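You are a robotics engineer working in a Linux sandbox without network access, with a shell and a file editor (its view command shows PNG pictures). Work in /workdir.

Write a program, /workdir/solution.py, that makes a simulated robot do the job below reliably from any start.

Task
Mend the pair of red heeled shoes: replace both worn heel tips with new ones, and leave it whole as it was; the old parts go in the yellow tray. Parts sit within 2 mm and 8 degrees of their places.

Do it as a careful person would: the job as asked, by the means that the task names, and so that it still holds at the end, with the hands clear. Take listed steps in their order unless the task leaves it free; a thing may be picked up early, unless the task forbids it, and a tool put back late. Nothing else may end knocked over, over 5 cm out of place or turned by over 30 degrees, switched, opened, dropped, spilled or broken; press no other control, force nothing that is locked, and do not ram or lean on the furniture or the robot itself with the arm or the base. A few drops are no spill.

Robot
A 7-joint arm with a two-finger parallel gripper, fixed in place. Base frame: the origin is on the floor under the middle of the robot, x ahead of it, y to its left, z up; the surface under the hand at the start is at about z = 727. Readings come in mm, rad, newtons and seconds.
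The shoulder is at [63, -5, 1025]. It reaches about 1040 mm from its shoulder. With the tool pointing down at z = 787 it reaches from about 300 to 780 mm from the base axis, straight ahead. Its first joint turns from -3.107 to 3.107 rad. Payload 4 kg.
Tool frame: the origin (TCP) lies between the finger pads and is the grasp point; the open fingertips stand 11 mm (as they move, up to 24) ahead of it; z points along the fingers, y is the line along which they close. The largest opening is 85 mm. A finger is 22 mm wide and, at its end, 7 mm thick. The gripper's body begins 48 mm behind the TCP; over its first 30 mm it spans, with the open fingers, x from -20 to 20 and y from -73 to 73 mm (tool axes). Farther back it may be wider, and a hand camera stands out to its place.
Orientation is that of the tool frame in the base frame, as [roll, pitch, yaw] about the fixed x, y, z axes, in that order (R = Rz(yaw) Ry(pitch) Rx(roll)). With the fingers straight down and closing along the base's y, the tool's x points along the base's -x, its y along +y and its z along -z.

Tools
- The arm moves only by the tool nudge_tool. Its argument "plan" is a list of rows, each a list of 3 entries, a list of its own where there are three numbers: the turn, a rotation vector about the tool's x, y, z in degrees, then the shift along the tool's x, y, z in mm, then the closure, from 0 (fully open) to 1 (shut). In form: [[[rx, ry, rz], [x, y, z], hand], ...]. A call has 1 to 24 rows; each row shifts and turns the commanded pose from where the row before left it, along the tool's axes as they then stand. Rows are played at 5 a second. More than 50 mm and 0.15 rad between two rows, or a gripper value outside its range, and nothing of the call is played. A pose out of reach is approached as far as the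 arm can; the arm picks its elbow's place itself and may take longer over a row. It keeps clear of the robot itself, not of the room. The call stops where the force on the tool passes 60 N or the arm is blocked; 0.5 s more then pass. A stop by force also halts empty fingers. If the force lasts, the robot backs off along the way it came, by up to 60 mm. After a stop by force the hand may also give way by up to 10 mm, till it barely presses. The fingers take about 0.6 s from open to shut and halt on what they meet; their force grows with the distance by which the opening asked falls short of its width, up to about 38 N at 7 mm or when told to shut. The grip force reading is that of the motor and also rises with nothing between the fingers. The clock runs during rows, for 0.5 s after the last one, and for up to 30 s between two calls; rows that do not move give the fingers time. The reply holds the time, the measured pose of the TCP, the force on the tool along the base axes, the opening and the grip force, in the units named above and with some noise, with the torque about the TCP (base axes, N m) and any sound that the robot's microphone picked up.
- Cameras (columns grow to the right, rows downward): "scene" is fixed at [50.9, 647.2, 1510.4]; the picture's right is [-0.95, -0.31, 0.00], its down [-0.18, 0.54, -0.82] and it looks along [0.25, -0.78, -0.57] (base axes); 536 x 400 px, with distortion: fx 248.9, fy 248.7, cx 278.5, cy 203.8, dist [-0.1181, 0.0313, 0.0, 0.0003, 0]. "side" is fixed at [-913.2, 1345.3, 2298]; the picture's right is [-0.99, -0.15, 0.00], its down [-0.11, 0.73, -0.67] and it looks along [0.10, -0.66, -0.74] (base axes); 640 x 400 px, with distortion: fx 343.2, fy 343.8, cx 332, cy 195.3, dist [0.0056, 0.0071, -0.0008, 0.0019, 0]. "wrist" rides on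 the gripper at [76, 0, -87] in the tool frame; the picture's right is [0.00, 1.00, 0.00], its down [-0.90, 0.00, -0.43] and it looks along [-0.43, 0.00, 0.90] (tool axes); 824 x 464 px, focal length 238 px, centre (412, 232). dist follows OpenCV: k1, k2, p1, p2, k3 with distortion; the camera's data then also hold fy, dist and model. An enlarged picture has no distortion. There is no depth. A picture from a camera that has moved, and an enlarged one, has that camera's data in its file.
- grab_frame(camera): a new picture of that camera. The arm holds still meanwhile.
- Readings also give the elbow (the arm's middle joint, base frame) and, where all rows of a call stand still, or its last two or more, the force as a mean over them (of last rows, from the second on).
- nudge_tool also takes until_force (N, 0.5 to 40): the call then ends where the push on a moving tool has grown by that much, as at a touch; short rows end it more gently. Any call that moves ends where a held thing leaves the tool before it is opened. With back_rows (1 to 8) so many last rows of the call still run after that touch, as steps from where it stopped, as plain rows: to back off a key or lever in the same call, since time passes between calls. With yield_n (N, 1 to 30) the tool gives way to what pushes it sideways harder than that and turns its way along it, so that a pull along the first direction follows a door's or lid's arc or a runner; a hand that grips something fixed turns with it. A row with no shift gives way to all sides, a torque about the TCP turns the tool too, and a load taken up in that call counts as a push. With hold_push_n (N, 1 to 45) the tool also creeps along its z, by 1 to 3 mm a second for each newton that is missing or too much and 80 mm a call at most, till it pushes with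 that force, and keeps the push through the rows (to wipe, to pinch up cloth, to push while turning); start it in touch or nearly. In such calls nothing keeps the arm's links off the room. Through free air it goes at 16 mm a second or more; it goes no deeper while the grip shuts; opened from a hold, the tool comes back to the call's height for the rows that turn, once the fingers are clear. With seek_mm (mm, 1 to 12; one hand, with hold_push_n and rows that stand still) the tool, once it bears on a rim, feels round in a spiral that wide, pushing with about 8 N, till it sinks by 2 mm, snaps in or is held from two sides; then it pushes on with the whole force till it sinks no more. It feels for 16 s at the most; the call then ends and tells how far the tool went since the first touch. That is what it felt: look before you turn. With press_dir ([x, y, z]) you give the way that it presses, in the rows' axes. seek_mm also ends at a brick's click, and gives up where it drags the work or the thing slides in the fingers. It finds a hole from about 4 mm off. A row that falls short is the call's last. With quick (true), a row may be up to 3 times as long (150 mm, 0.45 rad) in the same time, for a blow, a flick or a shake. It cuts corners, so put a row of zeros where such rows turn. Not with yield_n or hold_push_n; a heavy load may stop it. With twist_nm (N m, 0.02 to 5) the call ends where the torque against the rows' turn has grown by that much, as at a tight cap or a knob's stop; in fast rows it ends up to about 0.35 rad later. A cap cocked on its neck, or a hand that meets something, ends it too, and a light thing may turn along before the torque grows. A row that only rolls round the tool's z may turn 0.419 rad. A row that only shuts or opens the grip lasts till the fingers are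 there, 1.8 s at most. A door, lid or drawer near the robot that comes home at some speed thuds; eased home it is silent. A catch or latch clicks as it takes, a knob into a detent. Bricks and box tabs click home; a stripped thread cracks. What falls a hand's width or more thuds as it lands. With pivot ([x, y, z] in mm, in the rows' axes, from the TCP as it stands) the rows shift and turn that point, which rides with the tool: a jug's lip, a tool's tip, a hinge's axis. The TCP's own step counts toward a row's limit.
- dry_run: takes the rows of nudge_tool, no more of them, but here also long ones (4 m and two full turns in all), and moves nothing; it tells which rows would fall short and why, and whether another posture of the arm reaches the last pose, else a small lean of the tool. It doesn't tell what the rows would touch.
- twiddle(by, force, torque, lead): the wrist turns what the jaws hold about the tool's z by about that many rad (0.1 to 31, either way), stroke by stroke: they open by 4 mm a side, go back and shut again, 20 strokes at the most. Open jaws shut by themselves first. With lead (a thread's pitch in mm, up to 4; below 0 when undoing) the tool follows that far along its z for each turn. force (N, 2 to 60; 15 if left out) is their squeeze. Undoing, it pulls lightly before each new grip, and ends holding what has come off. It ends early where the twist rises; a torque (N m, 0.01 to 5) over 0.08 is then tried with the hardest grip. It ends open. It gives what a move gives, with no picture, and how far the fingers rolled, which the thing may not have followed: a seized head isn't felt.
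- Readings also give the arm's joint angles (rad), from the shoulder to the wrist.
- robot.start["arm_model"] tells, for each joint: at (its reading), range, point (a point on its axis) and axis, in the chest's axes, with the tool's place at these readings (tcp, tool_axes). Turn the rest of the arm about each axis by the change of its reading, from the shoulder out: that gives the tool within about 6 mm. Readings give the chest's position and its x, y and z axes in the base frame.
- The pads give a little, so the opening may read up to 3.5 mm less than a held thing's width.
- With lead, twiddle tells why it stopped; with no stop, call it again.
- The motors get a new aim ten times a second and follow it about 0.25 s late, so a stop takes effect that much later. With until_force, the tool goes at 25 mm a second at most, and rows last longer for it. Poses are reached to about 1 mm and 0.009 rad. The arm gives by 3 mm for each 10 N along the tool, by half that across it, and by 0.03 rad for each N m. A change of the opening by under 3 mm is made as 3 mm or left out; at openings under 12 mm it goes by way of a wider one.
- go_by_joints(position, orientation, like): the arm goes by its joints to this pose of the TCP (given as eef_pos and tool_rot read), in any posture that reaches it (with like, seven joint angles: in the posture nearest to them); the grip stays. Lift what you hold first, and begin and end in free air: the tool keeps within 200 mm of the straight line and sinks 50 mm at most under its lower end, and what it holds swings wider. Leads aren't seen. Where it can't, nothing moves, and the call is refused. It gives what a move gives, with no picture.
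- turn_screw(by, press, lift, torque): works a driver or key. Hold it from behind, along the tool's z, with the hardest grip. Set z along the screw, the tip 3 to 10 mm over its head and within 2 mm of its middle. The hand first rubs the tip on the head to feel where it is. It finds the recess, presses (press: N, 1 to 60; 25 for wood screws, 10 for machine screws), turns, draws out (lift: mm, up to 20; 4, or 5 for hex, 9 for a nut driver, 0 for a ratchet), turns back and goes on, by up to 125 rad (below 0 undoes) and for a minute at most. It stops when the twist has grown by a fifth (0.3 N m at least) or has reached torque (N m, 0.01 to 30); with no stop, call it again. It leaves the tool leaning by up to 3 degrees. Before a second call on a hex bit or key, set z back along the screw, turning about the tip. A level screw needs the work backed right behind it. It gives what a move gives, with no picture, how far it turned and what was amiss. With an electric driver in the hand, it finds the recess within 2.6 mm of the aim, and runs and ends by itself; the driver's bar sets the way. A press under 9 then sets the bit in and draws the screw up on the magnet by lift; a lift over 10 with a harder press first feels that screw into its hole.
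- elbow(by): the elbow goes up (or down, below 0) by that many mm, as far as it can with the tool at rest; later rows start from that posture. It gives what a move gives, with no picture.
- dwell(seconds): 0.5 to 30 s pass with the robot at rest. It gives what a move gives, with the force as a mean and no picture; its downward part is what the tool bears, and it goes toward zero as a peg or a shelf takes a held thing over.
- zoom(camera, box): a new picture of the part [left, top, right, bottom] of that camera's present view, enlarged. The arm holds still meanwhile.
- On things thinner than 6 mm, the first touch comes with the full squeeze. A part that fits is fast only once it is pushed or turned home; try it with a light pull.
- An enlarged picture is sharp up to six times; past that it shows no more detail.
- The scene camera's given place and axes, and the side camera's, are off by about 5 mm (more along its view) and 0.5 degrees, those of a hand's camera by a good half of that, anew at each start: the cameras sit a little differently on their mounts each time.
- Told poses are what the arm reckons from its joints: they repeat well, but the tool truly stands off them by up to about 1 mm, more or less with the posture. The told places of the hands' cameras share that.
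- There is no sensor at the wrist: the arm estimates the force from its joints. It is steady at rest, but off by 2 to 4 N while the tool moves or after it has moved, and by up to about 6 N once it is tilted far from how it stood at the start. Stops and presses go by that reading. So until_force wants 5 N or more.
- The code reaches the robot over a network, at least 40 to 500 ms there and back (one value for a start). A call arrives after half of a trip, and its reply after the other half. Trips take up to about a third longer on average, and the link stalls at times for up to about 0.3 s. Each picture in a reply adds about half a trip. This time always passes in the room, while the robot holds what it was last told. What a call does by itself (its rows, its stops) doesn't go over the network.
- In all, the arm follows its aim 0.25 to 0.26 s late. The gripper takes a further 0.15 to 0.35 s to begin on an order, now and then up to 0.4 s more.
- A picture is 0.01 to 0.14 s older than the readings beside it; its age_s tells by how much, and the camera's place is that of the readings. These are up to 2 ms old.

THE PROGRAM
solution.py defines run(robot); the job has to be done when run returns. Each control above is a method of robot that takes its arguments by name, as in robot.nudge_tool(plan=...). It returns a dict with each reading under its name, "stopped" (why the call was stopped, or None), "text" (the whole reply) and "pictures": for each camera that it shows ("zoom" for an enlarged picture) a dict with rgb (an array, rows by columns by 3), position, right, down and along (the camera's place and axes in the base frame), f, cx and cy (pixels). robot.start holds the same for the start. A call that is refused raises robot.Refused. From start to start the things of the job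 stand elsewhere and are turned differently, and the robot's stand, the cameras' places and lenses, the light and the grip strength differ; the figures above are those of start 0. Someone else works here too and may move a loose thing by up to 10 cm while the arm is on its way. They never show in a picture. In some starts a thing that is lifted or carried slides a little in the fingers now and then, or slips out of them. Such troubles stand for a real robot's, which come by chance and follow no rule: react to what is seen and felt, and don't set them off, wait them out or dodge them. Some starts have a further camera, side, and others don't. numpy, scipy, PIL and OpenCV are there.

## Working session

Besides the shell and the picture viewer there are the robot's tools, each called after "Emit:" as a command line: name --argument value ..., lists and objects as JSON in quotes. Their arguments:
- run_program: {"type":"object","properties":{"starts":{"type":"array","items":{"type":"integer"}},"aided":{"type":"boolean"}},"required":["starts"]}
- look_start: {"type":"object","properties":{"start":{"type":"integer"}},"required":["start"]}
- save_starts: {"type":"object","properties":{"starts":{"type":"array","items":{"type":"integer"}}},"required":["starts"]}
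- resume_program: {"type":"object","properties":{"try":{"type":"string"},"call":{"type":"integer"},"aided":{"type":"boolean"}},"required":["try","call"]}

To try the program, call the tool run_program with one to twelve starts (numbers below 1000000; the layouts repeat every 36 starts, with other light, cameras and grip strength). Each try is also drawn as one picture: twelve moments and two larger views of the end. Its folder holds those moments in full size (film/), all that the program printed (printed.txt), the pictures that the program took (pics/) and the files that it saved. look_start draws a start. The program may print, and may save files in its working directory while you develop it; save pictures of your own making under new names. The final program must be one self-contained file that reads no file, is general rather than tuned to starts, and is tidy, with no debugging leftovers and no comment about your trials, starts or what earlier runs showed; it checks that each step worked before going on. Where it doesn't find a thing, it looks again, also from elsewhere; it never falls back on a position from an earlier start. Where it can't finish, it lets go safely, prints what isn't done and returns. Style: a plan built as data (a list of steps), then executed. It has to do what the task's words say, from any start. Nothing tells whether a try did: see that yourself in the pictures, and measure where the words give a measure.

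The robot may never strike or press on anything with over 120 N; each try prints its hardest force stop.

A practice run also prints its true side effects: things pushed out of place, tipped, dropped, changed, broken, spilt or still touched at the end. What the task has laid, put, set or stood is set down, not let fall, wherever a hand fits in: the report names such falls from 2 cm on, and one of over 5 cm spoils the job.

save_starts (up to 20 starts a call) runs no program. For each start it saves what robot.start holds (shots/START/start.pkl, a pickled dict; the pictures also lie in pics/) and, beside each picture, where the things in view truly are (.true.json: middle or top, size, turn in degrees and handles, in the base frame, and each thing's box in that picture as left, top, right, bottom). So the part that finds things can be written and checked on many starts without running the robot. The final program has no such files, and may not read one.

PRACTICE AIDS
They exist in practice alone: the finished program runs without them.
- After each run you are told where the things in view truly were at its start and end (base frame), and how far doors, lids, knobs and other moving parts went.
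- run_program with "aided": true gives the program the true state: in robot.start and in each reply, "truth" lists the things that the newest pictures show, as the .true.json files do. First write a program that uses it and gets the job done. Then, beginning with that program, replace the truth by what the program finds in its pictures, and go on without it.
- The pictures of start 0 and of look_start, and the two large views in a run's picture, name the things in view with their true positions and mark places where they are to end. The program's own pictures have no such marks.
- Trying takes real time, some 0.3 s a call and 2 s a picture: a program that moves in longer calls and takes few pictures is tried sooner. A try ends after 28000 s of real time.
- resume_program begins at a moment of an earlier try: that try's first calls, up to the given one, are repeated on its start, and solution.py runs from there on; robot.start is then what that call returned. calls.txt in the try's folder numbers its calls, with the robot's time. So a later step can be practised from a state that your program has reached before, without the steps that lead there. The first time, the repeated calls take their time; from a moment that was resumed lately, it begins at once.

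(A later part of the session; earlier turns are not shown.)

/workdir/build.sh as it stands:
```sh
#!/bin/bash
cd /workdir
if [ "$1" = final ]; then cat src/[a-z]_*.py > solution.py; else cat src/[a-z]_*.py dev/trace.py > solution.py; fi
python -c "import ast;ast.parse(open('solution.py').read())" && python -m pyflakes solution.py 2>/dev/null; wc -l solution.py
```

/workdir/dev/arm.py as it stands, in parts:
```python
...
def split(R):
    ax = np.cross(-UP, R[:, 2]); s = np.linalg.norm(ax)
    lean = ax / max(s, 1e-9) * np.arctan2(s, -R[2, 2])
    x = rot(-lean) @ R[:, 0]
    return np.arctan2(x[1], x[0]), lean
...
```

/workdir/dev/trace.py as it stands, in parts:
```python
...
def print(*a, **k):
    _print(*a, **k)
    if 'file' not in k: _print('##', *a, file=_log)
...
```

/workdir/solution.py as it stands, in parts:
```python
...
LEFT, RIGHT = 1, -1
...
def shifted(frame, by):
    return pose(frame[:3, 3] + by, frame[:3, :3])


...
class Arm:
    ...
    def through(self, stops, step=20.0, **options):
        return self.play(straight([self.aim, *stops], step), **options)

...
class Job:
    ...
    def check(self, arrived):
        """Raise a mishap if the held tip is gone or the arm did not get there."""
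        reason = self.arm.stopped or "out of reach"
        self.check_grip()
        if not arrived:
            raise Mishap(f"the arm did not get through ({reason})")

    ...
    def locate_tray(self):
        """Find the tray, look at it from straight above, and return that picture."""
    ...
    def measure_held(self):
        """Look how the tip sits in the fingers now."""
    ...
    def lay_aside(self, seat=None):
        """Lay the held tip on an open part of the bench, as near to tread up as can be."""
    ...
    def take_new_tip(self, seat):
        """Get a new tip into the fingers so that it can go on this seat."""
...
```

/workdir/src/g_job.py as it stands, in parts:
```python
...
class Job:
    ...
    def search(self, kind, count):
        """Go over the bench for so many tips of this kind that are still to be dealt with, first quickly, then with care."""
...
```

Emit:
run_program --starts '[73,81,46,50,84,85,86,87,88,89,90,91]'

```text
start 73: the program ran to its end; ended at 202 s after 132 calls; force stops 0; side effects: none; picture: runs/048_start73/film.png
truly, at the start (base frame, mm): black heel tip middle [630.0, 77.0, 733.0], turned 178.0 degrees; black heel tip middle [541.0, 39.0, 733.0], turned 76.0 degrees; worn heel tip middle [599.0, -112.0, 863.0], turned -2.0 degrees; worn heel tip middle [602.0, -8.0, 863.0], turned -2.0 degrees; scrap top [616.0, -261.0, 727.0], turned -92.0 degrees
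truly, at the end (base frame, mm): black heel tip middle [599.0, -112.0, 863.0], turned -2.0 degrees; black heel tip middle [603.0, -8.0, 863.0], turned -2.0 degrees; worn heel tip middle [643.0, -262.0, 738.0], turned -2.0 degrees; worn heel tip middle [587.0, -260.0, 738.0], turned -2.0 degrees; scrap top [616.0, -261.0, 727.0], turned -92.0 degrees; yellow tray middle [616.0, -261.0, 737.0], turned -92.0 degrees; blue centre cleat middle [556.0, 258.0, 742.0], turned -92.0 degrees; short orange stud middle [558.0, 304.0, 743.0], turned -92.0 degrees
Both heels have new tips, and the worn ones are in the yellow tray.

start 81: the program ran to its end; ended at 184 s after 114 calls; force stops 0; side effects: none; picture: runs/048_start81/film.png
truly, at the start (base frame, mm): black heel tip middle [206.0, 376.0, 733.0], turned -26.0 degrees; black heel tip middle [159.0, 600.0, 733.0], turned 111.0 degrees; worn heel tip middle [357.0, 352.0, 862.0], turned 51.0 degrees; worn heel tip middle [277.0, 418.0, 862.0], turned 51.0 degrees; scrap top [485.0, 276.0, 726.0], turned -39.0 degrees; blue centre cleat middle [37.0, 544.0, 741.0], turned -39.0 degrees; short orange stud middle [1.0, 573.0, 742.0], turned -39.0 degrees
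truly, at the end (base frame, mm): black heel tip middle [357.0, 353.0, 862.0], turned 51.0 degrees; black heel tip middle [277.0, 419.0, 862.0], turned 51.0 degrees; worn heel tip middle [501.0, 295.0, 737.0], turned 51.0 degrees; worn heel tip middle [463.0, 249.0, 737.0], turned 51.0 degrees; scrap top [485.0, 276.0, 726.0], turned -39.0 degrees; yellow tray middle [485.0, 276.0, 736.0], turned -39.0 degrees; blue centre cleat middle [37.0, 544.0, 741.0], turned -39.0 degrees; short orange stud middle [1.0, 573.0, 742.0], turned -39.0 degrees
Both heels have new tips, and the worn ones are in the yellow tray.

start 46: the program ran to its end; ended at 211 s after 119 calls; force stops 0; side effects: none; picture: runs/048_start46/film.png
truly, at the start (base frame, mm): black heel tip middle [495.0, 87.0, 737.0], turned -102.0 degrees; black heel tip middle [589.0, 222.0, 739.0], turned 80.0 degrees; worn heel tip middle [555.0, 51.0, 868.0], turned -1.0 degrees; worn heel tip middle [557.0, 155.0, 868.0], turned -1.0 degrees; scrap top [574.0, -98.0, 732.0], turned -91.0 degrees
truly, at the end (base frame, mm): black heel tip middle [555.0, 51.0, 868.0], turned -1.0 degrees; black heel tip middle [557.0, 155.0, 868.0], turned -1.0 degrees; worn heel tip middle [603.0, -99.0, 742.0], turned -1.0 degrees; worn heel tip middle [545.0, -97.0, 742.0], turned -1.0 degrees; scrap top [574.0, -98.0, 732.0], turned -91.0 degrees; yellow tray middle [574.0, -98.0, 742.0], turned -91.0 degrees; blue centre cleat middle [506.0, 421.0, 747.0], turned -91.0 degrees; short orange stud middle [507.0, 467.0, 748.0], turned -91.0 degrees
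Both heels have new tips, and the worn ones are in the yellow tray.

start 50: the program ran to its end; ended at 171 s after 121 calls; force stops 0; side effects: none; picture: runs/048_start50/film.png
truly, at the start (base frame, mm): black heel tip middle [598.0, 368.0, 745.0], turned -75.0 degrees; black heel tip middle [546.0, 51.0, 745.0], turned 39.0 degrees; worn heel tip middle [615.0, 72.0, 874.0], turned 3.0 degrees; worn heel tip middle [609.0, 176.0, 874.0], turned 3.0 degrees; scrap top [646.0, -75.0, 738.0], turned -87.0 degrees
truly, at the end (base frame, mm): black heel tip middle [610.0, 176.0, 874.0], turned 3.0 degrees; black heel tip middle [616.0, 72.0, 874.0], turned 3.0 degrees; worn heel tip middle [675.0, -73.0, 749.0], turned 3.0 degrees; worn heel tip middle [614.0, -77.0, 749.0], turned 3.0 degrees; scrap top [646.0, -75.0, 738.0], turned -87.0 degrees; yellow tray middle [646.0, -75.0, 748.0], turned -87.0 degrees; blue centre cleat middle [539.0, 437.0, 753.0], turned -87.0 degrees; short orange stud middle [536.0, 483.0, 754.0], turned -87.0 degrees
Both heels have new tips, and the worn ones are in the yellow tray.

start 84: the program ran to its end; ended at 191 s after 117 calls; force stops 0; side effects: none; picture: runs/048_start84/film.png
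truly, at the start (base frame, mm): black heel tip middle [549.0, 24.0, 748.0], turned -140.0 degrees; black heel tip middle [531.0, 111.0, 749.0], turned 100.0 degrees; worn heel tip middle [609.0, -19.0, 879.0], turned 0.0 degrees; worn heel tip middle [609.0, 85.0, 879.0], turned 0.0 degrees; scrap top [633.0, -167.0, 743.0], turned -90.0 degrees
truly, at the end (base frame, mm): black heel tip middle [609.0, -19.0, 879.0], turned 0.0 degrees; black heel tip middle [609.0, 85.0, 879.0], turned 0.0 degrees; worn heel tip middle [660.0, -167.0, 753.0], turned 1.0 degrees; worn heel tip middle [605.0, -167.0, 753.0], turned 0.0 degrees; scrap top [633.0, -167.0, 743.0], turned -90.0 degrees; yellow tray middle [633.0, -167.0, 753.0], turned -90.0 degrees; blue centre cleat middle [551.0, 349.0, 758.0], turned -90.0 degrees; short orange stud middle [551.0, 395.0, 759.0], turned -90.0 degrees
Both heels have new tips, and the worn ones are in the yellow tray.

start 85: the program ran to its end; ended at 197 s after 132 calls; force stops 0; side effects: none; picture: runs/048_start85/film.png
truly, at the start (base frame, mm): black heel tip middle [588.0, -279.0, 746.0], turned -156.0 degrees; black heel tip middle [606.0, -131.0, 746.0], turned -83.0 degrees; worn heel tip middle [350.0, -357.0, 876.0], turned -40.0 degrees; worn heel tip middle [417.0, -277.0, 876.0], turned -40.0 degrees; scrap top [271.0, -484.0, 740.0], turned -130.0 degrees; yellow tray middle [271.0, -484.0, 750.0], turned -130.0 degrees
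truly, at the end (base frame, mm): black heel tip middle [417.0, -277.0, 876.0], turned -40.0 degrees; black heel tip middle [350.0, -357.0, 876.0], turned -40.0 degrees; worn heel tip middle [290.0, -499.0, 750.0], turned -40.0 degrees; worn heel tip middle [244.0, -461.0, 750.0], turned -40.0 degrees; scrap top [271.0, -484.0, 740.0], turned -130.0 degrees; yellow tray middle [271.0, -484.0, 750.0], turned -130.0 degrees; blue centre cleat middle [545.0, -39.0, 754.0], turned -130.0 degrees; short orange stud middle [575.0, -4.0, 756.0], turned -130.0 degrees
Both heels have new tips, and the worn ones are in the yellow tray.

start 86: the program ran to its end; ended at 345 s after 175 calls; force stops 0; side effects: none; picture: runs/048_start86/film.png
truly, at the start (base frame, mm): black heel tip middle [598.0, 368.0, 745.0], turned -75.0 degrees; black heel tip middle [546.0, 51.0, 745.0], turned 39.0 degrees; worn heel tip middle [615.0, 72.0, 874.0], turned 3.0 degrees; worn heel tip middle [609.0, 176.0, 874.0], turned 3.0 degrees; scrap top [646.0, -75.0, 738.0], turned -87.0 degrees; yellow tray middle [646.0, -75.0, 748.0], turned -87.0 degrees
truly, at the end (base frame, mm): black heel tip middle [616.0, 72.0, 875.0], turned 3.0 degrees; black heel tip middle [610.0, 176.0, 874.0], turned 3.0 degrees; worn heel tip middle [675.0, -74.0, 749.0], turned 3.0 degrees; worn heel tip middle [614.0, -77.0, 749.0], turned 3.0 degrees; scrap top [646.0, -75.0, 738.0], turned -87.0 degrees; yellow tray middle [646.0, -75.0, 748.0], turned -87.0 degrees; blue centre cleat middle [539.0, 437.0, 753.0], turned -87.0 degrees; short orange stud middle [536.0, 483.0, 754.0], turned -87.0 degrees
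Trying again: the tip is no longer where it lay.
Both heels have new tips, and the worn ones are in the yellow tray.

start 87: the program ran to its end; ended at 396 s after 271 calls; force stops 0; side effects: none; picture: runs/048_start87/film.png
truly, at the start (base frame, mm): black heel tip middle [487.0, 156.0, 735.0], turned 114.0 degrees; black heel tip middle [604.0, 320.0, 736.0], turned -90.0 degrees; worn heel tip middle [574.0, 58.0, 864.0], turned 2.0 degrees; worn heel tip middle [571.0, 162.0, 864.0], turned 2.0 degrees; scrap top [602.0, -89.0, 728.0], turned -88.0 degrees; blue centre cleat middle [505.0, 425.0, 743.0], turned -88.0 degrees; short orange stud middle [504.0, 471.0, 744.0], turned -88.0 degrees; short orange stud middle [502.0, 517.0, 744.0], turned -88.0 degrees
truly, at the end (base frame, mm): black heel tip middle [791.0, 378.0, 711.0], turned -88.0 degrees; black heel tip middle [571.0, 162.0, 864.0], turned 2.0 degrees; worn heel tip middle [631.0, -88.0, 739.0], turned 2.0 degrees; worn heel tip middle [569.0, -91.0, 739.0], turned 2.0 degrees; scrap top [602.0, -89.0, 728.0], turned -88.0 degrees; yellow tray middle [602.0, -89.0, 738.0], turned -88.0 degrees; blue centre cleat middle [505.0, 425.0, 743.0], turned -88.0 degrees; short orange stud middle [504.0, 471.0, 744.0], turned -88.0 degrees
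Trying again: a new tip slipped out of the fingers.
Trying again: a new tip slipped out of the fingers.
Trying again: a new tip slipped out of the fingers.
Not done: fit a new tip on the right heel (no loose new tip is in sight).

start 88: the program ran to its end; ended at 186 s after 131 calls; force stops 0; side effects: none; picture: runs/048_start88/film.png
truly, at the start (base frame, mm): black heel tip middle [695.0, 135.0, 744.0], turned 53.0 degrees; black heel tip middle [596.0, 228.0, 744.0], turned -168.0 degrees; worn heel tip middle [539.0, -69.0, 873.0], turned -6.0 degrees; worn heel tip middle [550.0, 35.0, 873.0], turned -6.0 degrees; scrap top [545.0, -218.0, 737.0], turned -96.0 degrees; yellow tray middle [545.0, -218.0, 747.0], turned -96.0 degrees
truly, at the end (base frame, mm): black heel tip middle [540.0, -69.0, 873.0], turned -6.0 degrees; black heel tip middle [551.0, 35.0, 873.0], turned -6.0 degrees; worn heel tip middle [576.0, -221.0, 748.0], turned -7.0 degrees; worn heel tip middle [517.0, -214.0, 748.0], turned -6.0 degrees; scrap top [545.0, -218.0, 737.0], turned -96.0 degrees; yellow tray middle [545.0, -218.0, 747.0], turned -96.0 degrees; blue centre cleat middle [524.0, 304.0, 752.0], turned -96.0 degrees; short orange stud middle [528.0, 350.0, 753.0], turned -96.0 degrees
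Both heels have new tips, and the worn ones are in the yellow tray.

start 89: the program ran to its end; ended at 241 s after 158 calls; force stops 0; side effects: none; picture: runs/048_start89/film.png
truly, at the start (base frame, mm): black heel tip middle [471.0, 276.0, 746.0], turned -8.0 degrees; black heel tip middle [437.0, 509.0, 747.0], turned -10.0 degrees; worn heel tip middle [616.0, 309.0, 876.0], turned 83.0 degrees; worn heel tip middle [513.0, 322.0, 876.0], turned 83.0 degrees; scrap top [765.0, 314.0, 740.0], turned -7.0 degrees
truly, at the end (base frame, mm): black heel tip middle [512.0, 322.0, 877.0], turned 83.0 degrees; black heel tip middle [616.0, 309.0, 876.0], turned 83.0 degrees; worn heel tip middle [773.0, 337.0, 750.0], turned 171.0 degrees; worn heel tip middle [765.0, 276.0, 750.0], turned 172.0 degrees; scrap top [766.0, 314.0, 740.0], turned -7.0 degrees; yellow tray middle [766.0, 314.0, 750.0], turned -7.0 degrees; blue centre cleat middle [243.0, 298.0, 755.0], turned -7.0 degrees; short orange stud middle [197.0, 304.0, 756.0], turned -7.0 degrees
Trying again: the tip is no longer where it lay.
Both heels have new tips, and the worn ones are in the yellow tray.

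start 90: the program ran to its end; ended at 259 s after 155 calls; force stops 0; side effects: none; picture: runs/048_start90/film.png
truly, at the start (base frame, mm): black heel tip middle [588.0, 143.0, 735.0], turned 162.0 degrees; black heel tip middle [561.0, -88.0, 735.0], turned -130.0 degrees; worn heel tip middle [632.0, -109.0, 864.0], turned -7.0 degrees; worn heel tip middle [644.0, -6.0, 864.0], turned -7.0 degrees; scrap top [637.0, -258.0, 729.0], turned -97.0 degrees
truly, at the end (base frame, mm): black heel tip middle [632.0, -109.0, 864.0], turned -7.0 degrees; black heel tip middle [644.0, -6.0, 864.0], turned -7.0 degrees; worn heel tip middle [665.0, -261.0, 739.0], turned -6.0 degrees; worn heel tip middle [607.0, -254.0, 739.0], turned -7.0 degrees; scrap top [637.0, -258.0, 729.0], turned -97.0 degrees; yellow tray middle [637.0, -258.0, 739.0], turned -97.0 degrees; blue centre cleat middle [619.0, 264.0, 743.0], turned -97.0 degrees; short orange stud middle [624.0, 310.0, 745.0], turned -97.0 degrees
Trying again: a new tip slipped out of the fingers.
Both heels have new tips, and the worn ones are in the yellow tray.

start 91: the program ran to its end; ended at 188 s after 112 calls; force stops 0; side effects: none; picture: runs/048_start91/film.png
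truly, at the start (base frame, mm): black heel tip middle [575.0, 340.0, 734.0], turned -144.0 degrees; black heel tip middle [504.0, 311.0, 734.0], turned -83.0 degrees; worn heel tip middle [558.0, 13.0, 864.0], turned 2.0 degrees; worn heel tip middle [554.0, 117.0, 864.0], turned 2.0 degrees; scrap top [586.0, -134.0, 728.0], turned -88.0 degrees; yellow tray middle [586.0, -134.0, 738.0], turned -88.0 degrees
truly, at the end (base frame, mm): black heel tip middle [558.0, 13.0, 864.0], turned 2.0 degrees; black heel tip middle [554.0, 117.0, 864.0], turned 2.0 degrees; worn heel tip middle [617.0, -133.0, 738.0], turned 2.0 degrees; worn heel tip middle [554.0, -136.0, 738.0], turned 2.0 degrees; scrap top [586.0, -134.0, 728.0], turned -88.0 degrees; yellow tray middle [586.0, -134.0, 738.0], turned -88.0 degrees; blue centre cleat middle [488.0, 380.0, 742.0], turned -88.0 degrees; short orange stud middle [486.0, 426.0, 744.0], turned -88.0 degrees
Both heels have new tips, and the worn ones are in the yellow tray.
```

```bash
cd /workdir && ./sm 048; for s in 87 90; do echo "== $s"; sed -n '/fit_new_tip 1/,$p' runs/048_start$s/log.txt | grep "held \[\|way_inland\|low_turn\|SEEK\|set_down\|! \|##\|grasp_for\|close_on" | cut -c1-260 | sed 's/  */ /g; s/the held thing left.*measured on//; s/SEEK.*/SEEK/'; done
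```

```text
46 snap 2 thud 0 press 0 lay 0 stretch 0 elbow 1 short 0 maxF 24.7 z ['150.3', '150.2'] misfit 0.01 held []
50 snap 2 thud 0 press 0 lay 0 stretch 0 elbow 1 short 0 maxF 25.1 z ['150.2', '150.5'] misfit 0.01 held []
73 snap 2 thud 0 press 0 lay 1 stretch 0 elbow 0 short 0 maxF 23.2 z ['150.4', '150.4'] misfit 0.01 held []
81 snap 2 thud 0 press 0 lay 0 stretch 0 elbow 0 short 0 maxF 21.4 z ['148.8', '149.3'] misfit 0.01 held []
84 snap 2 thud 0 press 0 lay 0 stretch 0 elbow 0 short 0 maxF 22.6 z ['148.8', '149.'] misfit 0.01 held []
85 snap 2 thud 0 press 1 lay 0 stretch 0 elbow 1 short 0 maxF 51.7 z ['151.7', '149.6', '149.7'] misfit 0.03 held []
86 snap 2 thud 0 press 0 lay 2 stretch 0 elbow 0 short 0 maxF 22.1 z ['149.8', '150.3'] misfit 0.01 held []
87 snap 1 thud 2 press 0 lay 3 stretch 0 elbow 0 short 0 maxF 23.7 z ['149.9'] misfit 0.03 held [('4.48', '0.02', '0.85')]
88 snap 2 thud 0 press 1 lay 0 stretch 0 elbow 0 short 0 maxF 36.7 z ['148.6', '152.7', '149.3'] misfit 0.01 held []
89 snap 2 thud 0 press 0 lay 1 stretch 0 elbow 0 short 0 maxF 2.8 z ['150.7', '149.6'] misfit 0.00 held []
90 snap 2 thud 0 press 0 lay 1 stretch 0 elbow 0 short 0 maxF 21.0 z ['150.4', '149.3'] misfit 0.01 held []
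91 snap 2 thud 0 press 0 lay 0 stretch 0 elbow 0 short 0 maxF 24.6 z ['150.2', '149.2'] misfit 0.02 held []
== 87
 69 79.2 grasp_for 0.09 46.00 <[ 39.1 210.5 37. ] [179. -12. -92.]> [ 3. -0. 15.9] lean 0 yaw 0 0.0s
 72 85.5 close_on new <[ 39.2 211.2 21.1] [ 0. -13. -93.]> <[ 39.1 211.8 37.3] [-180. -13. -93.]> 34.00
 75 90.0 held [-2.5 1. 16.4] [-0.1 -0.1 0.1] w 32.3
 75 90.0 way_inland 4 [ 40. 212.4 49.6] [ 40. 212.4 49.6] [ 59.9 215. 49.6]
 77 91.0 held [-2.7 0. 15.6] [ 0. -0.3 0.2] w 32.3
 77 91.0 low_turn 9 [ 60.1 214.4 50. ] [ 60.1 214.4 50. ] [ 60.1 214.4 50. ]
 79 93.6 held [-2.6 0. 15.5] [ 0.1 -0.3 0.1] w 32.3
 81 105.5 ! stopped in row 3: it sank and bears again, or is held from two sides; the commanded pose i ['heard: snap'] F [0.5 0.8 0.7] w 33.9 <[ 2.6 52.5 165. ] [-180. 0. -0.]> aim z 16.26 
 81 105.5 SEEK
 91 112.7 grasp_for 2.80 46.00 <[-87.7 48.6 35.7] [-177. 7. -157.]> [ 0. 4.1 15.5] lean 10 yaw 90 0.0s
 94 121.3 close_on new <[-83. 49.8 19.7] [ 0. 0. 113.]> <[-86.8 48.2 35.2] [-180. 10. -157.]> 34.00
 97 125.8 held [-0.9 0. 16.2] [ 8.2 -8.2 -89.7] w 32.3
 97 125.8 way_inland 4 [-86.5 148.3 47.4] [-86.5 148.3 71.4] [ 60. 215. 71.4]
 99 128.8 held [-1.6 0.1 16.1] [ 7.9 -7.8 -90. ] w 32.3
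 99 128.8 low_turn 17 [ 60. 215.1 92.1] [ 60. 215.1 92.1] [ 60. 215.1 92.1]
101 134.1 held [-1.2 0.1 15.6] [ 7.6 -8.3 -89.6] w 32.3
102 137.4 ! stopped in row 12:  ['heard: thud'] F [ 0.4 -0.3 -0.2] w 0.0 <[ -1. -48.3 184.1] [-180. 10. 90.]> aim z -91.68 
## Trying again: a new tip slipped out of the fingers.
110 144.7 grasp_for 24.98 45.97 <[-84.7 7.3 24.8] [ 180. 45. -133.]> [ 0. -8. -25.3] lean 135 yaw 90 10.1s
113 163.5 close_on new <[-77.9 14.6 -0.2] [180. 1. 137.]> <[-83.8 8.9 25. ] [-179. 45. -133.]> 33.97
116 168.0 held [12.5 -0.6 24.4] [-101.1 100.5 -42. ] w 32.3
116 168.0 way_inland 8 [-84.9 132.9 138.4] [-84.9 132.9 138.4] [ 59.7 215.3 138.4]
118 172.9 held [12.2 -0.1 23.8] [-100.6 101.1 -42.1] w 32.3
120 181.7 ! stopped in row 4: e [] F [ 0.3 -0.9 0.4] w 22.7 <[-40. 257.1 62.7] [180. -47. -61.]> aim z -0.43 
121 182.1 ! stopped in row 1: e [] F [ 0.5 -1.1 0.4] w 0.0 <[-40. 257.2 62.7] [180. -47. -61.]> aim z 0.00 
## Trying again: a new tip slipped out of the fingers.
137 202.1 grasp_for 26.23 46.00 <[-16.3 227. 27.3] [-180. -30. -96.]> [ -6.5 0. -27.7] lean 150 yaw 180 0.8s
140 209.8 close_on new <[-16.6 221.3 -0. ] [180. -0. -96.]> <[-15.9 227.8 27.7] [180. -30. -96.]> 34.00
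143 214.2 held [-8. -0.1 27.1] [173.8 0.3 -46.4] w 32.3
143 214.2 way_inland 5 [-16.1 220.2 51.5] [-16.1 220.2 75.5] [ 59.9 215. 75.5]
145 216.3 held [-9.3 0. 28.3] [170.9 0.5 -56.4] w 32.3
145 216.3 low_turn 20 [ 59.7 215. 74.9] [ 59.7 215. 74.9] [ 59.7 215. 74.9]
147 228.2 set_down <[-79.8 253. 27.1] [179. 56. 147.]>
148 228.2 held [-7. 0.2 32.1] [-171.2 -2.3 55.2] w 31.7
163 248.3 grasp_for 11.16 46.00 <[-51.6 232.6 34.4] [-178. -44. 143.]> [-17.2 0. 8.5] lean 45 yaw 180 0.0s
168 259.6 close_on new <[-57.8 238.4 16.5] [ -96. 90. -132.]> <[-51. 233.4 33.7] [-180. -45. 144.]> 34.00
171 264.2 held [-5.7 0.4 18.1] [ 68.9 0.4 -166.1] w 32.3
171 264.2 way_inland 6 [-51. 232.9 69.3] [-51. 232.9 93.3] [ 60. 215. 93.3]
173 266.7 held [-6.4 0.1 19. ] [-67.5 -0.9 166.4] w 32.3
174 271.7 set_down <[ 11.7 252.5 30.7] [179. 44. 148.]>
175 271.7 held [-7.4 -0.1 20.6] [ 60.4 0.5 -169. ] w 32.3
184 285.2 grasp_for 0.00 46.00 <[ 30.2 240.1 35.9] [180. 0. -32.]> [ 3. 0. 15.9] lean 0 yaw -0 0.0s
187 290.2 close_on new <[ 27.4 242. 19.9] [ -0. 0. -32.]> <[ 29.9 240.4 35.8] [180. 0. -32.]> 34.00
190 294.9 held [-3.2 -0.6 15.7] [0.2 0.1 0.3] w 32.3
190 294.9 way_inland 4 [ 29.8 239.9 47.6] [ 29.8 239.9 47.6] [ 60. 215. 47.6]
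192 296.2 held [-3.1 0.2 15.2] [0.9 0.1 0.5] w 32.3
192 296.2 low_turn 3 [ 59.8 214.7 47.9] [ 59.8 214.7 47.9] [ 59.8 214.7 47.9]
194 298.4 held [-3.6 0.2 15.9] [1.2 0.6 0.2] w 32.3
195 300.6 ! stopped in row 7: e ['heard: thud'] F [ 0.2 0.3 -0.7] w 0.0 <[ 51.7 177.3 215.7] [-180. 0. -1.]> aim z -167.84 
## Trying again: a new tip slipped out of the fingers.
## Not done: fit a new tip on the right heel (no loose new tip is in sight).
== 90
 72 92.1 grasp_for 0.59 46.00 <[-79.8 194.4 35.2] [-180. 10. 168.]> [ 7.1 0. 15.5] lean 10 yaw -0 0.0s
 75 100.5 close_on new <[-72.4 194.2 20.5] [ 0. 0. 168.]> <[-79.3 195.7 36.1] [-180. 10. 168.]> 34.00
 78 105.4 held [-4.2 0.2 16.6] [ -0.1 -10. -0.1] w 32.3
 78 105.4 way_inland 4 [-79.3 195.5 48.1] [-79.3 195.5 72.1] [ 60. 215. 72.1]
 80 108.0 held [-3.6 0.1 17.9] [ 0.3 -14. -0.2] w 32.3
 80 108.0 low_turn 12 [ 59.9 214. 91.8] [ 59.9 214. 91.8] [ 59.9 214. 91.8]
 82 112.1 held [-3.6 0.1 17.9] [ -0.4 -13.8 0. ] w 32.3
 83 114.0 ! stopped in row 5: e [] F [ 2. -0.4 -0.5] w 0.0 <[ 57.2 206.4 214.7] [-179. -1. 0.]> aim z -122.98 
## Trying again: a new tip slipped out of the fingers.
 94 124.0 grasp_for 1.24 46.00 <[-78.1 -36.5 35.1] [180. 15. 147.]> [ 0. -6.1 15.1] lean 15 yaw -90 0.0s
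 97 134.2 close_on new <[-72. -39. 20.] [ 1. 2. -123.]> <[-77.6 -35.9 34.9] [178. 16. 147.]> 34.00
100 139.3 held [-2.5 -0.1 16.4] [-12.1 -12. 89.4] w 32.3
100 139.3 way_inland 4 [-78.3 114.6 47. ] [-78.3 114.6 71. ] [ 59.8 214.7 71. ]
102 142.8 held [-1. -0.1 17.6] [-12.3 -13.2 89.3] w 32.3
102 142.8 low_turn 17 [ 60. 214.3 90.7] [ 60. 214.3 90.7] [ 60. 214.3 90.7]
104 148.5 held [-1.2 -0.1 17.9] [-12.2 -12.8 89.2] w 32.3
106 156.0 ! stopped in row 3: it sank and bears again, or is held from two sides; the commanded pose i ['heard: snap'] F [-1.2 -0.7 5.2] w 34.0 <[ 0.6 46.2 165.5] [179. 18. -90.]> aim z 17.13 
106 156.0 SEEK
116 168.5 grasp_for 13.57 46.00 <[ 10.4 299.5 35.1] [180. -26. 39.]> [-18.8 -0. 1. ] lean 82 yaw -0 17.7s
119 193.0 close_on new <[ 18.4 305.7 18.7] [-0. 57. 39.]> <[ 11. 299.8 34.9] [180. -26. 39.]> 34.00
122 198.1 held [ 1.8 0.3 18.7] [-0.1 82.5 -0.2] w 32.3
122 198.1 way_inland 4 [ 10.6 299.8 46.7] [ 10.6 299.8 46.7] [ 60. 215. 46.7]
124 199.8 held [ 2.4 0.1 18.4] [-0.6 82.4 -0.2] w 32.3
125 206.6 set_down <[ 0.6 235.7 36.1] [-179. -26. 96.]>
126 206.6 held [ 2.2 0. 18.8] [-0.6 81.9 -0. ] w 32.3
134 218.4 grasp_for 4.94 46.00 <[ -1.7 252.8 34.4] [-180. 27. 96.]> [-8.7 0. 15.2] lean 30 yaw 0 0.0s
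137 226.5 close_on new <[ -0.6 245.6 18.9] [ 0. 59. 96.]> <[ -1.5 254.1 34.2] [-180. 29. 96.]> 34.00
140 231.4 held [-0.2 0.1 18.1] [-0. 29.9 -0. ] w 32.3
140 231.4 way_inland 7 [ -1.5 254.4 106.8] [ -1.5 254.4 130.8] [ 60.1 215. 130.8]
142 234.2 held [-0.2 0.1 18.4] [-0.7 28.3 0. ] w 32.3
142 234.2 low_turn 11 [ 59.3 214.6 129.9] [ 59.3 214.6 129.9] [ 59.3 214.6 129.9]
144 237.8 held [-0.2 0. 18.4] [-0.8 28.8 -0.1] w 32.3
146 246.5 ! stopped in row 3: it sank and bears again, or is held from two sides; the commanded pose i ['heard: snap'] F [-1.8 0. 3.3] w 34.0 <[ -9.7 -51.6 163.3] [-179. -33. -0.]> aim z 18.90 
146 246.5 SEEK
## Both heels have new tips, and the worn ones are in the yellow tray.
```

```bash
cd /workdir && python - <<'EOF'
import re,glob,numpy as np
np.set_printoptions(precision=1,suppress=True,linewidth=200)
n=0
for f in sorted(glob.glob('runs/0*/log.txt')):
    if f[5:8] < '027': continue
    prev=None; k=0; ev=[]
    for l in open(f):
        if 'close_on' in l: prev=None; k=0; kind=l.split()[3]
        if 'SEEK' in l: prev=None
        if 'slipped' in l: ev.append('OUT')
        m=re.search(r' held \[([^\]]*)\]',l)
        if m:
            p=np.array(m[1].split(),float); k+=1
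            if prev is not None and k>2:
                n+=1
                if np.linalg.norm(p-prev)>1.5: ev.append(str((p-prev)[[0,2]]))
            prev=p
    if ev: print(f[5:16],*ev)
print(n)
EOF
```

```text
027_start36 [0.1 3. ]
027_start37 [-0.6  2.2]
027_start40 [0.2 3. ] [-0.2  2. ]
027_start41 [-0.9  1.3]
027_start44 [1.6 2.6]
027_start46 OUT
034_start47 [1.5 2.6]
035_start50 OUT [0.8 2. ]
035_start54 [0.4 2.7]
035_start57 [-1.   3.9]
036_start60 [-3.2  4.9]
036_start61 [-3.3  4.3]
036_start62 [-3.3  3.2]
036_start65 [-1.   1.3]
036_start66 [-0.8  2.2]
036_start67 OUT OUT [-1.   1.8]
036_start70 [-1.7  2.1]
036_start71 [-1.   1.2]
039_start67 [4.3 4. ]
040_start73 OUT
040_start81 OUT
040_start82 OUT
046_start82 OUT
048_start81 [1.1 3.5]
048_start87 OUT OUT [2.3 3.8] [-1.   1.6] OUT
048_start89 [0.1 2.1]
048_start90 OUT
152
```

```bash
cd /workdir && cat > dev/exp9.py <<'EOF'

_sq = square_grasps
def square_grasps():
    for g, w, c in _sq():
        for extra in (9, 7, 5):
            yield shifted(g, -extra * Z), w, c + (9 - extra) * 0.5
def overhang(g, w): return 0
def _shuttle(job):
    job.take_new_tip(job.seats[LEFT])
    a = job.arm.tool
    for k in range(14):
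        job.check(job.arm.through([shifted(a, 40 * Z), shifted(a, 40 * Z - 30 * job.bench[:3, 0]), a] * 2, 20))
        job.measure_held()
    job.lay_aside(job.seats[LEFT])
ATTEMPTS = 2
PLAN = [PLAN[0], ('tray', lambda job: job.locate_tray() and None, ())] + [(f'shuttle {k}', _shuttle, ()) for k in range(3)]
EOF
cat src/[a-z]_*.py dev/trace.py dev/exp9.py > solution.py; cat > dev/v21.py <<'EOF'
import re,glob,sys,numpy as np
for f in sorted(glob.glob(f'/workdir/runs/{sys.argv[1]}_*/log.txt')):
    print('\n==',f.split('/')[3],end='')
    for l in open(f):
        if 'close_on' in l: print()
        if 'slipped' in l: print('OUT',end=' ')
        m=re.search(r' held \[([^\]]*)\]',l)
        if m: print(m[1].split()[2],end=' ')
EOF
```

```text
(no output)
```

Emit:
run_program --starts '[87,81,90,50,60,61]' --aided true

```text
start 87: the program ran to its end; ended at 417 s after 256 calls; force stops 0; side effects: none; picture: runs/049_start87/film.png
truly, at the start (base frame, mm): black heel tip middle [487.0, 156.0, 735.0], turned 114.0 degrees; black heel tip middle [604.0, 320.0, 736.0], turned -90.0 degrees; worn heel tip middle [574.0, 58.0, 864.0], turned 2.0 degrees; worn heel tip middle [571.0, 162.0, 864.0], turned 2.0 degrees; scrap top [602.0, -89.0, 728.0], turned -88.0 degrees; blue centre cleat middle [505.0, 425.0, 743.0], turned -88.0 degrees; short orange stud middle [504.0, 471.0, 744.0], turned -88.0 degrees; short orange stud middle [502.0, 517.0, 744.0], turned -88.0 degrees
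truly, at the end (base frame, mm): black heel tip middle [752.0, 447.0, 738.0], turned -25.0 degrees; black heel tip middle [687.0, 322.0, 735.0], turned -76.0 degrees; worn heel tip middle [574.0, 58.0, 864.0], turned 2.0 degrees; worn heel tip middle [571.0, 162.0, 864.0], turned 2.0 degrees; scrap top [602.0, -89.0, 728.0], turned -88.0 degrees; blue centre cleat middle [505.0, 425.0, 743.0], turned -88.0 degrees; short orange stud middle [504.0, 471.0, 744.0], turned -88.0 degrees; short orange stud middle [499.0, 609.0, 744.0], turned -88.0 degrees; yellow tray middle [602.0, -89.0, 738.0], turned -88.0 degrees
Trying again: the tip is no longer where it lay.
Trying again: a new tip slipped out of the fingers.
Trying again: a new tip slipped out of the fingers.
Trying again: a new tip slipped out of the fingers.
Trying again: a new tip slipped out of the fingers.
Trying again: a new tip slipped out of the fingers.
Not done: shuttle 0 (a new tip slipped out of the fingers).
Not done: shuttle 1 (a new tip slipped out of the fingers).
Not done: shuttle 2 (a new tip slipped out of the fingers).

start 81: the program ran to its end; ended at 191 s after 100 calls; force stops 0; side effects: ht tip0 is still touched; picture: runs/049_start81/film.png
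truly, at the start (base frame, mm): black heel tip middle [206.0, 376.0, 733.0], turned -26.0 degrees; black heel tip middle [159.0, 600.0, 733.0], turned 111.0 degrees; worn heel tip middle [357.0, 352.0, 862.0], turned 51.0 degrees; worn heel tip middle [277.0, 418.0, 862.0], turned 51.0 degrees; scrap top [485.0, 276.0, 726.0], turned -39.0 degrees; blue centre cleat middle [37.0, 544.0, 741.0], turned -39.0 degrees; short orange stud middle [1.0, 573.0, 742.0], turned -39.0 degrees
truly, at the end (base frame, mm): black heel tip middle [544.0, 211.0, 825.0], turned -26.0 degrees; black heel tip middle [155.0, 538.0, 739.0], turned 17.0 degrees; worn heel tip middle [357.0, 352.0, 862.0], turned 51.0 degrees; worn heel tip middle [277.0, 418.0, 862.0], turned 51.0 degrees; scrap top [485.0, 276.0, 726.0], turned -39.0 degrees; yellow tray middle [485.0, 276.0, 736.0], turned -39.0 degrees
Trying again: a new tip slipped out of the fingers.
Trying again: the arm did not get through (stopped in row 18: the arm was blocked; the commanded pose is now the measured one).
Trying again: the arm did not get through (stopped in row 7: the arm was blocked (upper arm on something outside); the commanded pose is now the measured one).
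Trying again: the arm did not get through (stopped in row 7: the arm was blocked (upper arm on something outside); the commanded pose is now the measured one).
Trying again: the arm did not get through (stopped in row 5: the arm was blocked (upper arm on something outside); the commanded pose is now the measured one).
Trying again: the arm did not get through (stopped in row 8: the arm was blocked; the commanded pose is now the measured one).
Not done: shuttle 0 (the arm did not get through (stopped in row 18: the arm was blocked; the commanded pose is now the measured one)).
Not done: shuttle 1 (the arm did not get through (stopped in row 7: the arm was blocked (upper arm on something outside); the commanded pose is now the measured one)).
Not done: shuttle 2 (the arm did not get through (stopped in row 8: the arm was blocked; the commanded pose is now the measured one)).

start 90: the program ran to its end; ended at 394 s after 218 calls; force stops 0; side effects: none; picture: runs/049_start90/film.png
truly, at the start (base frame, mm): black heel tip middle [588.0, 143.0, 735.0], turned 162.0 degrees; black heel tip middle [561.0, -88.0, 735.0], turned -130.0 degrees; worn heel tip middle [632.0, -109.0, 864.0], turned -7.0 degrees; worn heel tip middle [644.0, -6.0, 864.0], turned -7.0 degrees; scrap top [637.0, -258.0, 729.0], turned -97.0 degrees
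truly, at the end (base frame, mm): black heel tip middle [725.0, 171.0, 734.0], turned -178.0 degrees; black heel tip middle [646.0, 175.0, 735.0], turned -158.0 degrees; worn heel tip middle [632.0, -109.0, 864.0], turned -7.0 degrees; worn heel tip middle [644.0, -6.0, 864.0], turned -7.0 degrees; scrap top [637.0, -258.0, 729.0], turned -97.0 degrees; blue centre cleat middle [619.0, 264.0, 743.0], turned -97.0 degrees; short orange stud middle [624.0, 310.0, 745.0], turned -97.0 degrees
Trying again: a new tip slipped out of the fingers.
Both heels have new tips, and the worn ones are in the yellow tray.

start 50: the program ran to its end; ended at 269 s after 169 calls; force stops 0; side effects: none; picture: runs/049_start50/film.png
truly, at the start (base frame, mm): black heel tip middle [598.0, 368.0, 745.0], turned -75.0 degrees; black heel tip middle [546.0, 51.0, 745.0], turned 39.0 degrees; worn heel tip middle [615.0, 72.0, 874.0], turned 3.0 degrees; worn heel tip middle [609.0, 176.0, 874.0], turned 3.0 degrees; scrap top [646.0, -75.0, 738.0], turned -87.0 degrees
truly, at the end (base frame, mm): black heel tip middle [630.0, 365.0, 745.0], turned -90.0 degrees; black heel tip middle [546.0, 51.0, 745.0], turned 39.0 degrees; worn heel tip middle [615.0, 72.0, 874.0], turned 3.0 degrees; worn heel tip middle [609.0, 176.0, 874.0], turned 3.0 degrees; blue centre cleat middle [539.0, 437.0, 753.0], turned -87.0 degrees; short orange stud middle [536.0, 483.0, 754.0], turned -87.0 degrees; short orange stud middle [534.0, 529.0, 754.0], turned -87.0 degrees
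Both heels have new tips, and the worn ones are in the yellow tray.

start 60: the program ran to its end; ended at 262 s after 165 calls; force stops 0; side effects: none; picture: runs/049_start60/film.png
truly, at the start (base frame, mm): black heel tip middle [471.0, 459.0, 745.0], turned -158.0 degrees; black heel tip middle [537.0, 518.0, 745.0], turned 96.0 degrees; worn heel tip middle [547.0, 167.0, 875.0], turned 7.0 degrees; worn heel tip middle [535.0, 271.0, 875.0], turned 7.0 degrees; scrap top [587.0, 23.0, 739.0], turned -83.0 degrees; yellow tray middle [587.0, 23.0, 749.0], turned -83.0 degrees
truly, at the end (base frame, mm): black heel tip middle [547.0, 463.0, 745.0], turned -150.0 degrees; black heel tip middle [537.0, 518.0, 745.0], turned 96.0 degrees; worn heel tip middle [547.0, 167.0, 875.0], turned 7.0 degrees; worn heel tip middle [535.0, 271.0, 875.0], turned 7.0 degrees; scrap top [587.0, 23.0, 739.0], turned -83.0 degrees; blue centre cleat middle [449.0, 527.0, 754.0], turned -83.0 degrees; short orange stud middle [443.0, 573.0, 755.0], turned -83.0 degrees; short orange stud middle [438.0, 619.0, 755.0], turned -83.0 degrees; short orange stud middle [433.0, 664.0, 755.0], turned -83.0 degrees; short orange stud middle [427.0, 710.0, 755.0], turned -83.0 degrees
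Both heels have new tips, and the worn ones are in the yellow tray.

start 61: the program ran to its end; ended at 500 s after 287 calls; force stops 0; side effects: none; picture: runs/049_start61/film.png
truly, at the start (base frame, mm): black heel tip middle [512.0, -113.0, 750.0], turned -159.0 degrees; black heel tip middle [532.0, 48.0, 749.0], turned -33.0 degrees; worn heel tip middle [577.0, -106.0, 880.0], turned -5.0 degrees; worn heel tip middle [586.0, -2.0, 880.0], turned -5.0 degrees; scrap top [587.0, -255.0, 744.0], turned -95.0 degrees; yellow tray middle [587.0, -255.0, 754.0], turned -95.0 degrees
truly, at the end (base frame, mm): black heel tip middle [493.0, -447.0, 749.0], turned 134.0 degrees; black heel tip middle [644.0, 246.0, 750.0], turned 25.0 degrees; worn heel tip middle [577.0, -106.0, 880.0], turned -5.0 degrees; worn heel tip middle [586.0, -2.0, 880.0], turned -5.0 degrees; scrap top [587.0, -255.0, 744.0], turned -95.0 degrees; yellow tray middle [587.0, -255.0, 754.0], turned -95.0 degrees
Trying again: a new tip slipped out of the fingers.
Trying again: a new tip slipped out of the fingers.
Trying again: a new tip slipped out of the fingers.
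Trying again: a new tip slipped out of the fingers.
Trying again: a new tip slipped out of the fingers.
Not done: shuttle 1 (a new tip slipped out of the fingers).
Not done: shuttle 2 (a new tip slipped out of the fingers).
```

```bash
cd /workdir && python dev/v21.py 049; ./build.sh
```

```text
== 049_start50
7.1 6.7 6.7 6.7 6.8 6.5 6.6 6.7 9.7 9.8 9.8 9.8 9.7 9.8 9.8 9.8 9.9 
7.1 6.7 6.5 6.6 6.4 6.5 6.7 6.4 6.5 6.6 9.6 9.8 9.8 9.9 9.9 9.9 9.9 
7. 6.4 6.3 6.3 6.3 6.3 6.3 6.3 9.5 9.7 9.7 9.7 9.7 9.8 9.8 9.8 9.9 
== 049_start60
7.4 7.3 7.2 7.3 7.2 7. 7. 7.2 7.4 7.4 7.4 7.3 7.4 7.4 7.4 7.4 7.4 
7. 6.7 7. 6.8 7. 6.8 6.7 4.2 2.3 2.5 2. 2.5 2.5 2.6 2.3 2.3 2.5 
7.1 7.1 7.3 7.1 7.2 7.3 7.1 7.1 7.2 7.2 7.3 7. 7.2 3.7 -1.2 -5.5 -5.7 
== 049_start61
11. 9.7 8.9 8.6 8.7 8.6 8.6 8.6 8.8 8.6 8.6 OUT 
15.8 14.8 15.2 
8.9 9.1 9.2 9.3 9.3 9.4 9.1 9.3 5.8 6.1 6.2 6.2 5.8 6.1 6.2 6.2 3.9 
8.9 8.4 8.5 4.4 4.7 4.8 4.7 4.8 4.7 2.3 2.5 2.6 2.5 2.5 -0.8 -0.9 OUT 
26.1 27.9 OUT 
9.8 9.2 9.2 9.2 9.2 9.2 9.2 9.2 9.2 9.2 OUT 
14.9 15.6 15.4 
10. 9.3 OUT OUT OUT 
== 049_start81
7.5 6.8 6.9 7. 7. OUT 
7.9 7.5 7.4 7.5 7.5 7.5 7.5 7.5 7.5 7.5 7.5 7.4 7.5 7.5 7.6 7.5 7.5 7.4 7.5 7.5 
== 049_start87
17.8 17.5 17.3 OUT 
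13.4 13.7 13.6 
9.2 6.6 6.5 6.5 6.5 6.5 6.5 6.5 6.5 6.5 3.4 3.4 3.5 3.5 3.5 OUT 
8. OUT 
28.1 28.7 OUT 
25.2 24.7 24.1 
15. 15.5 15.7 
8.8 9.2 9.3 9.3 9.3 9.3 9.2 9.3 9.3 9.3 9.2 8. 7.9 4.1 4. 4. OUT OUT OUT OUT 
== 049_start90
8.1 7.1 7.6 7.5 7.5 8.7 8.6 8.6 8.4 8.5 8.6 8.7 8.9 8.7 8.9 8.9 8.5 
6.9 7.4 7. 6.8 8.9 8.8 8.7 8.6 9.4 9.3 9.3 9.3 9.3 9.3 10.3 9.6 10.8 
7.2 7.5 7.4 7.8 7.9 7.5 7.8 3.8 4.5 4. 4. 1.2 1.3 -1.7 -4.8 -5.2 OUT 
13.1 14.5 14.6 14.6 14.6 14.6 14.5 14.7 14.3 14.3 14.3 14. 13.7 12.3 9. 9.5 9.1 1892 solution.py
```

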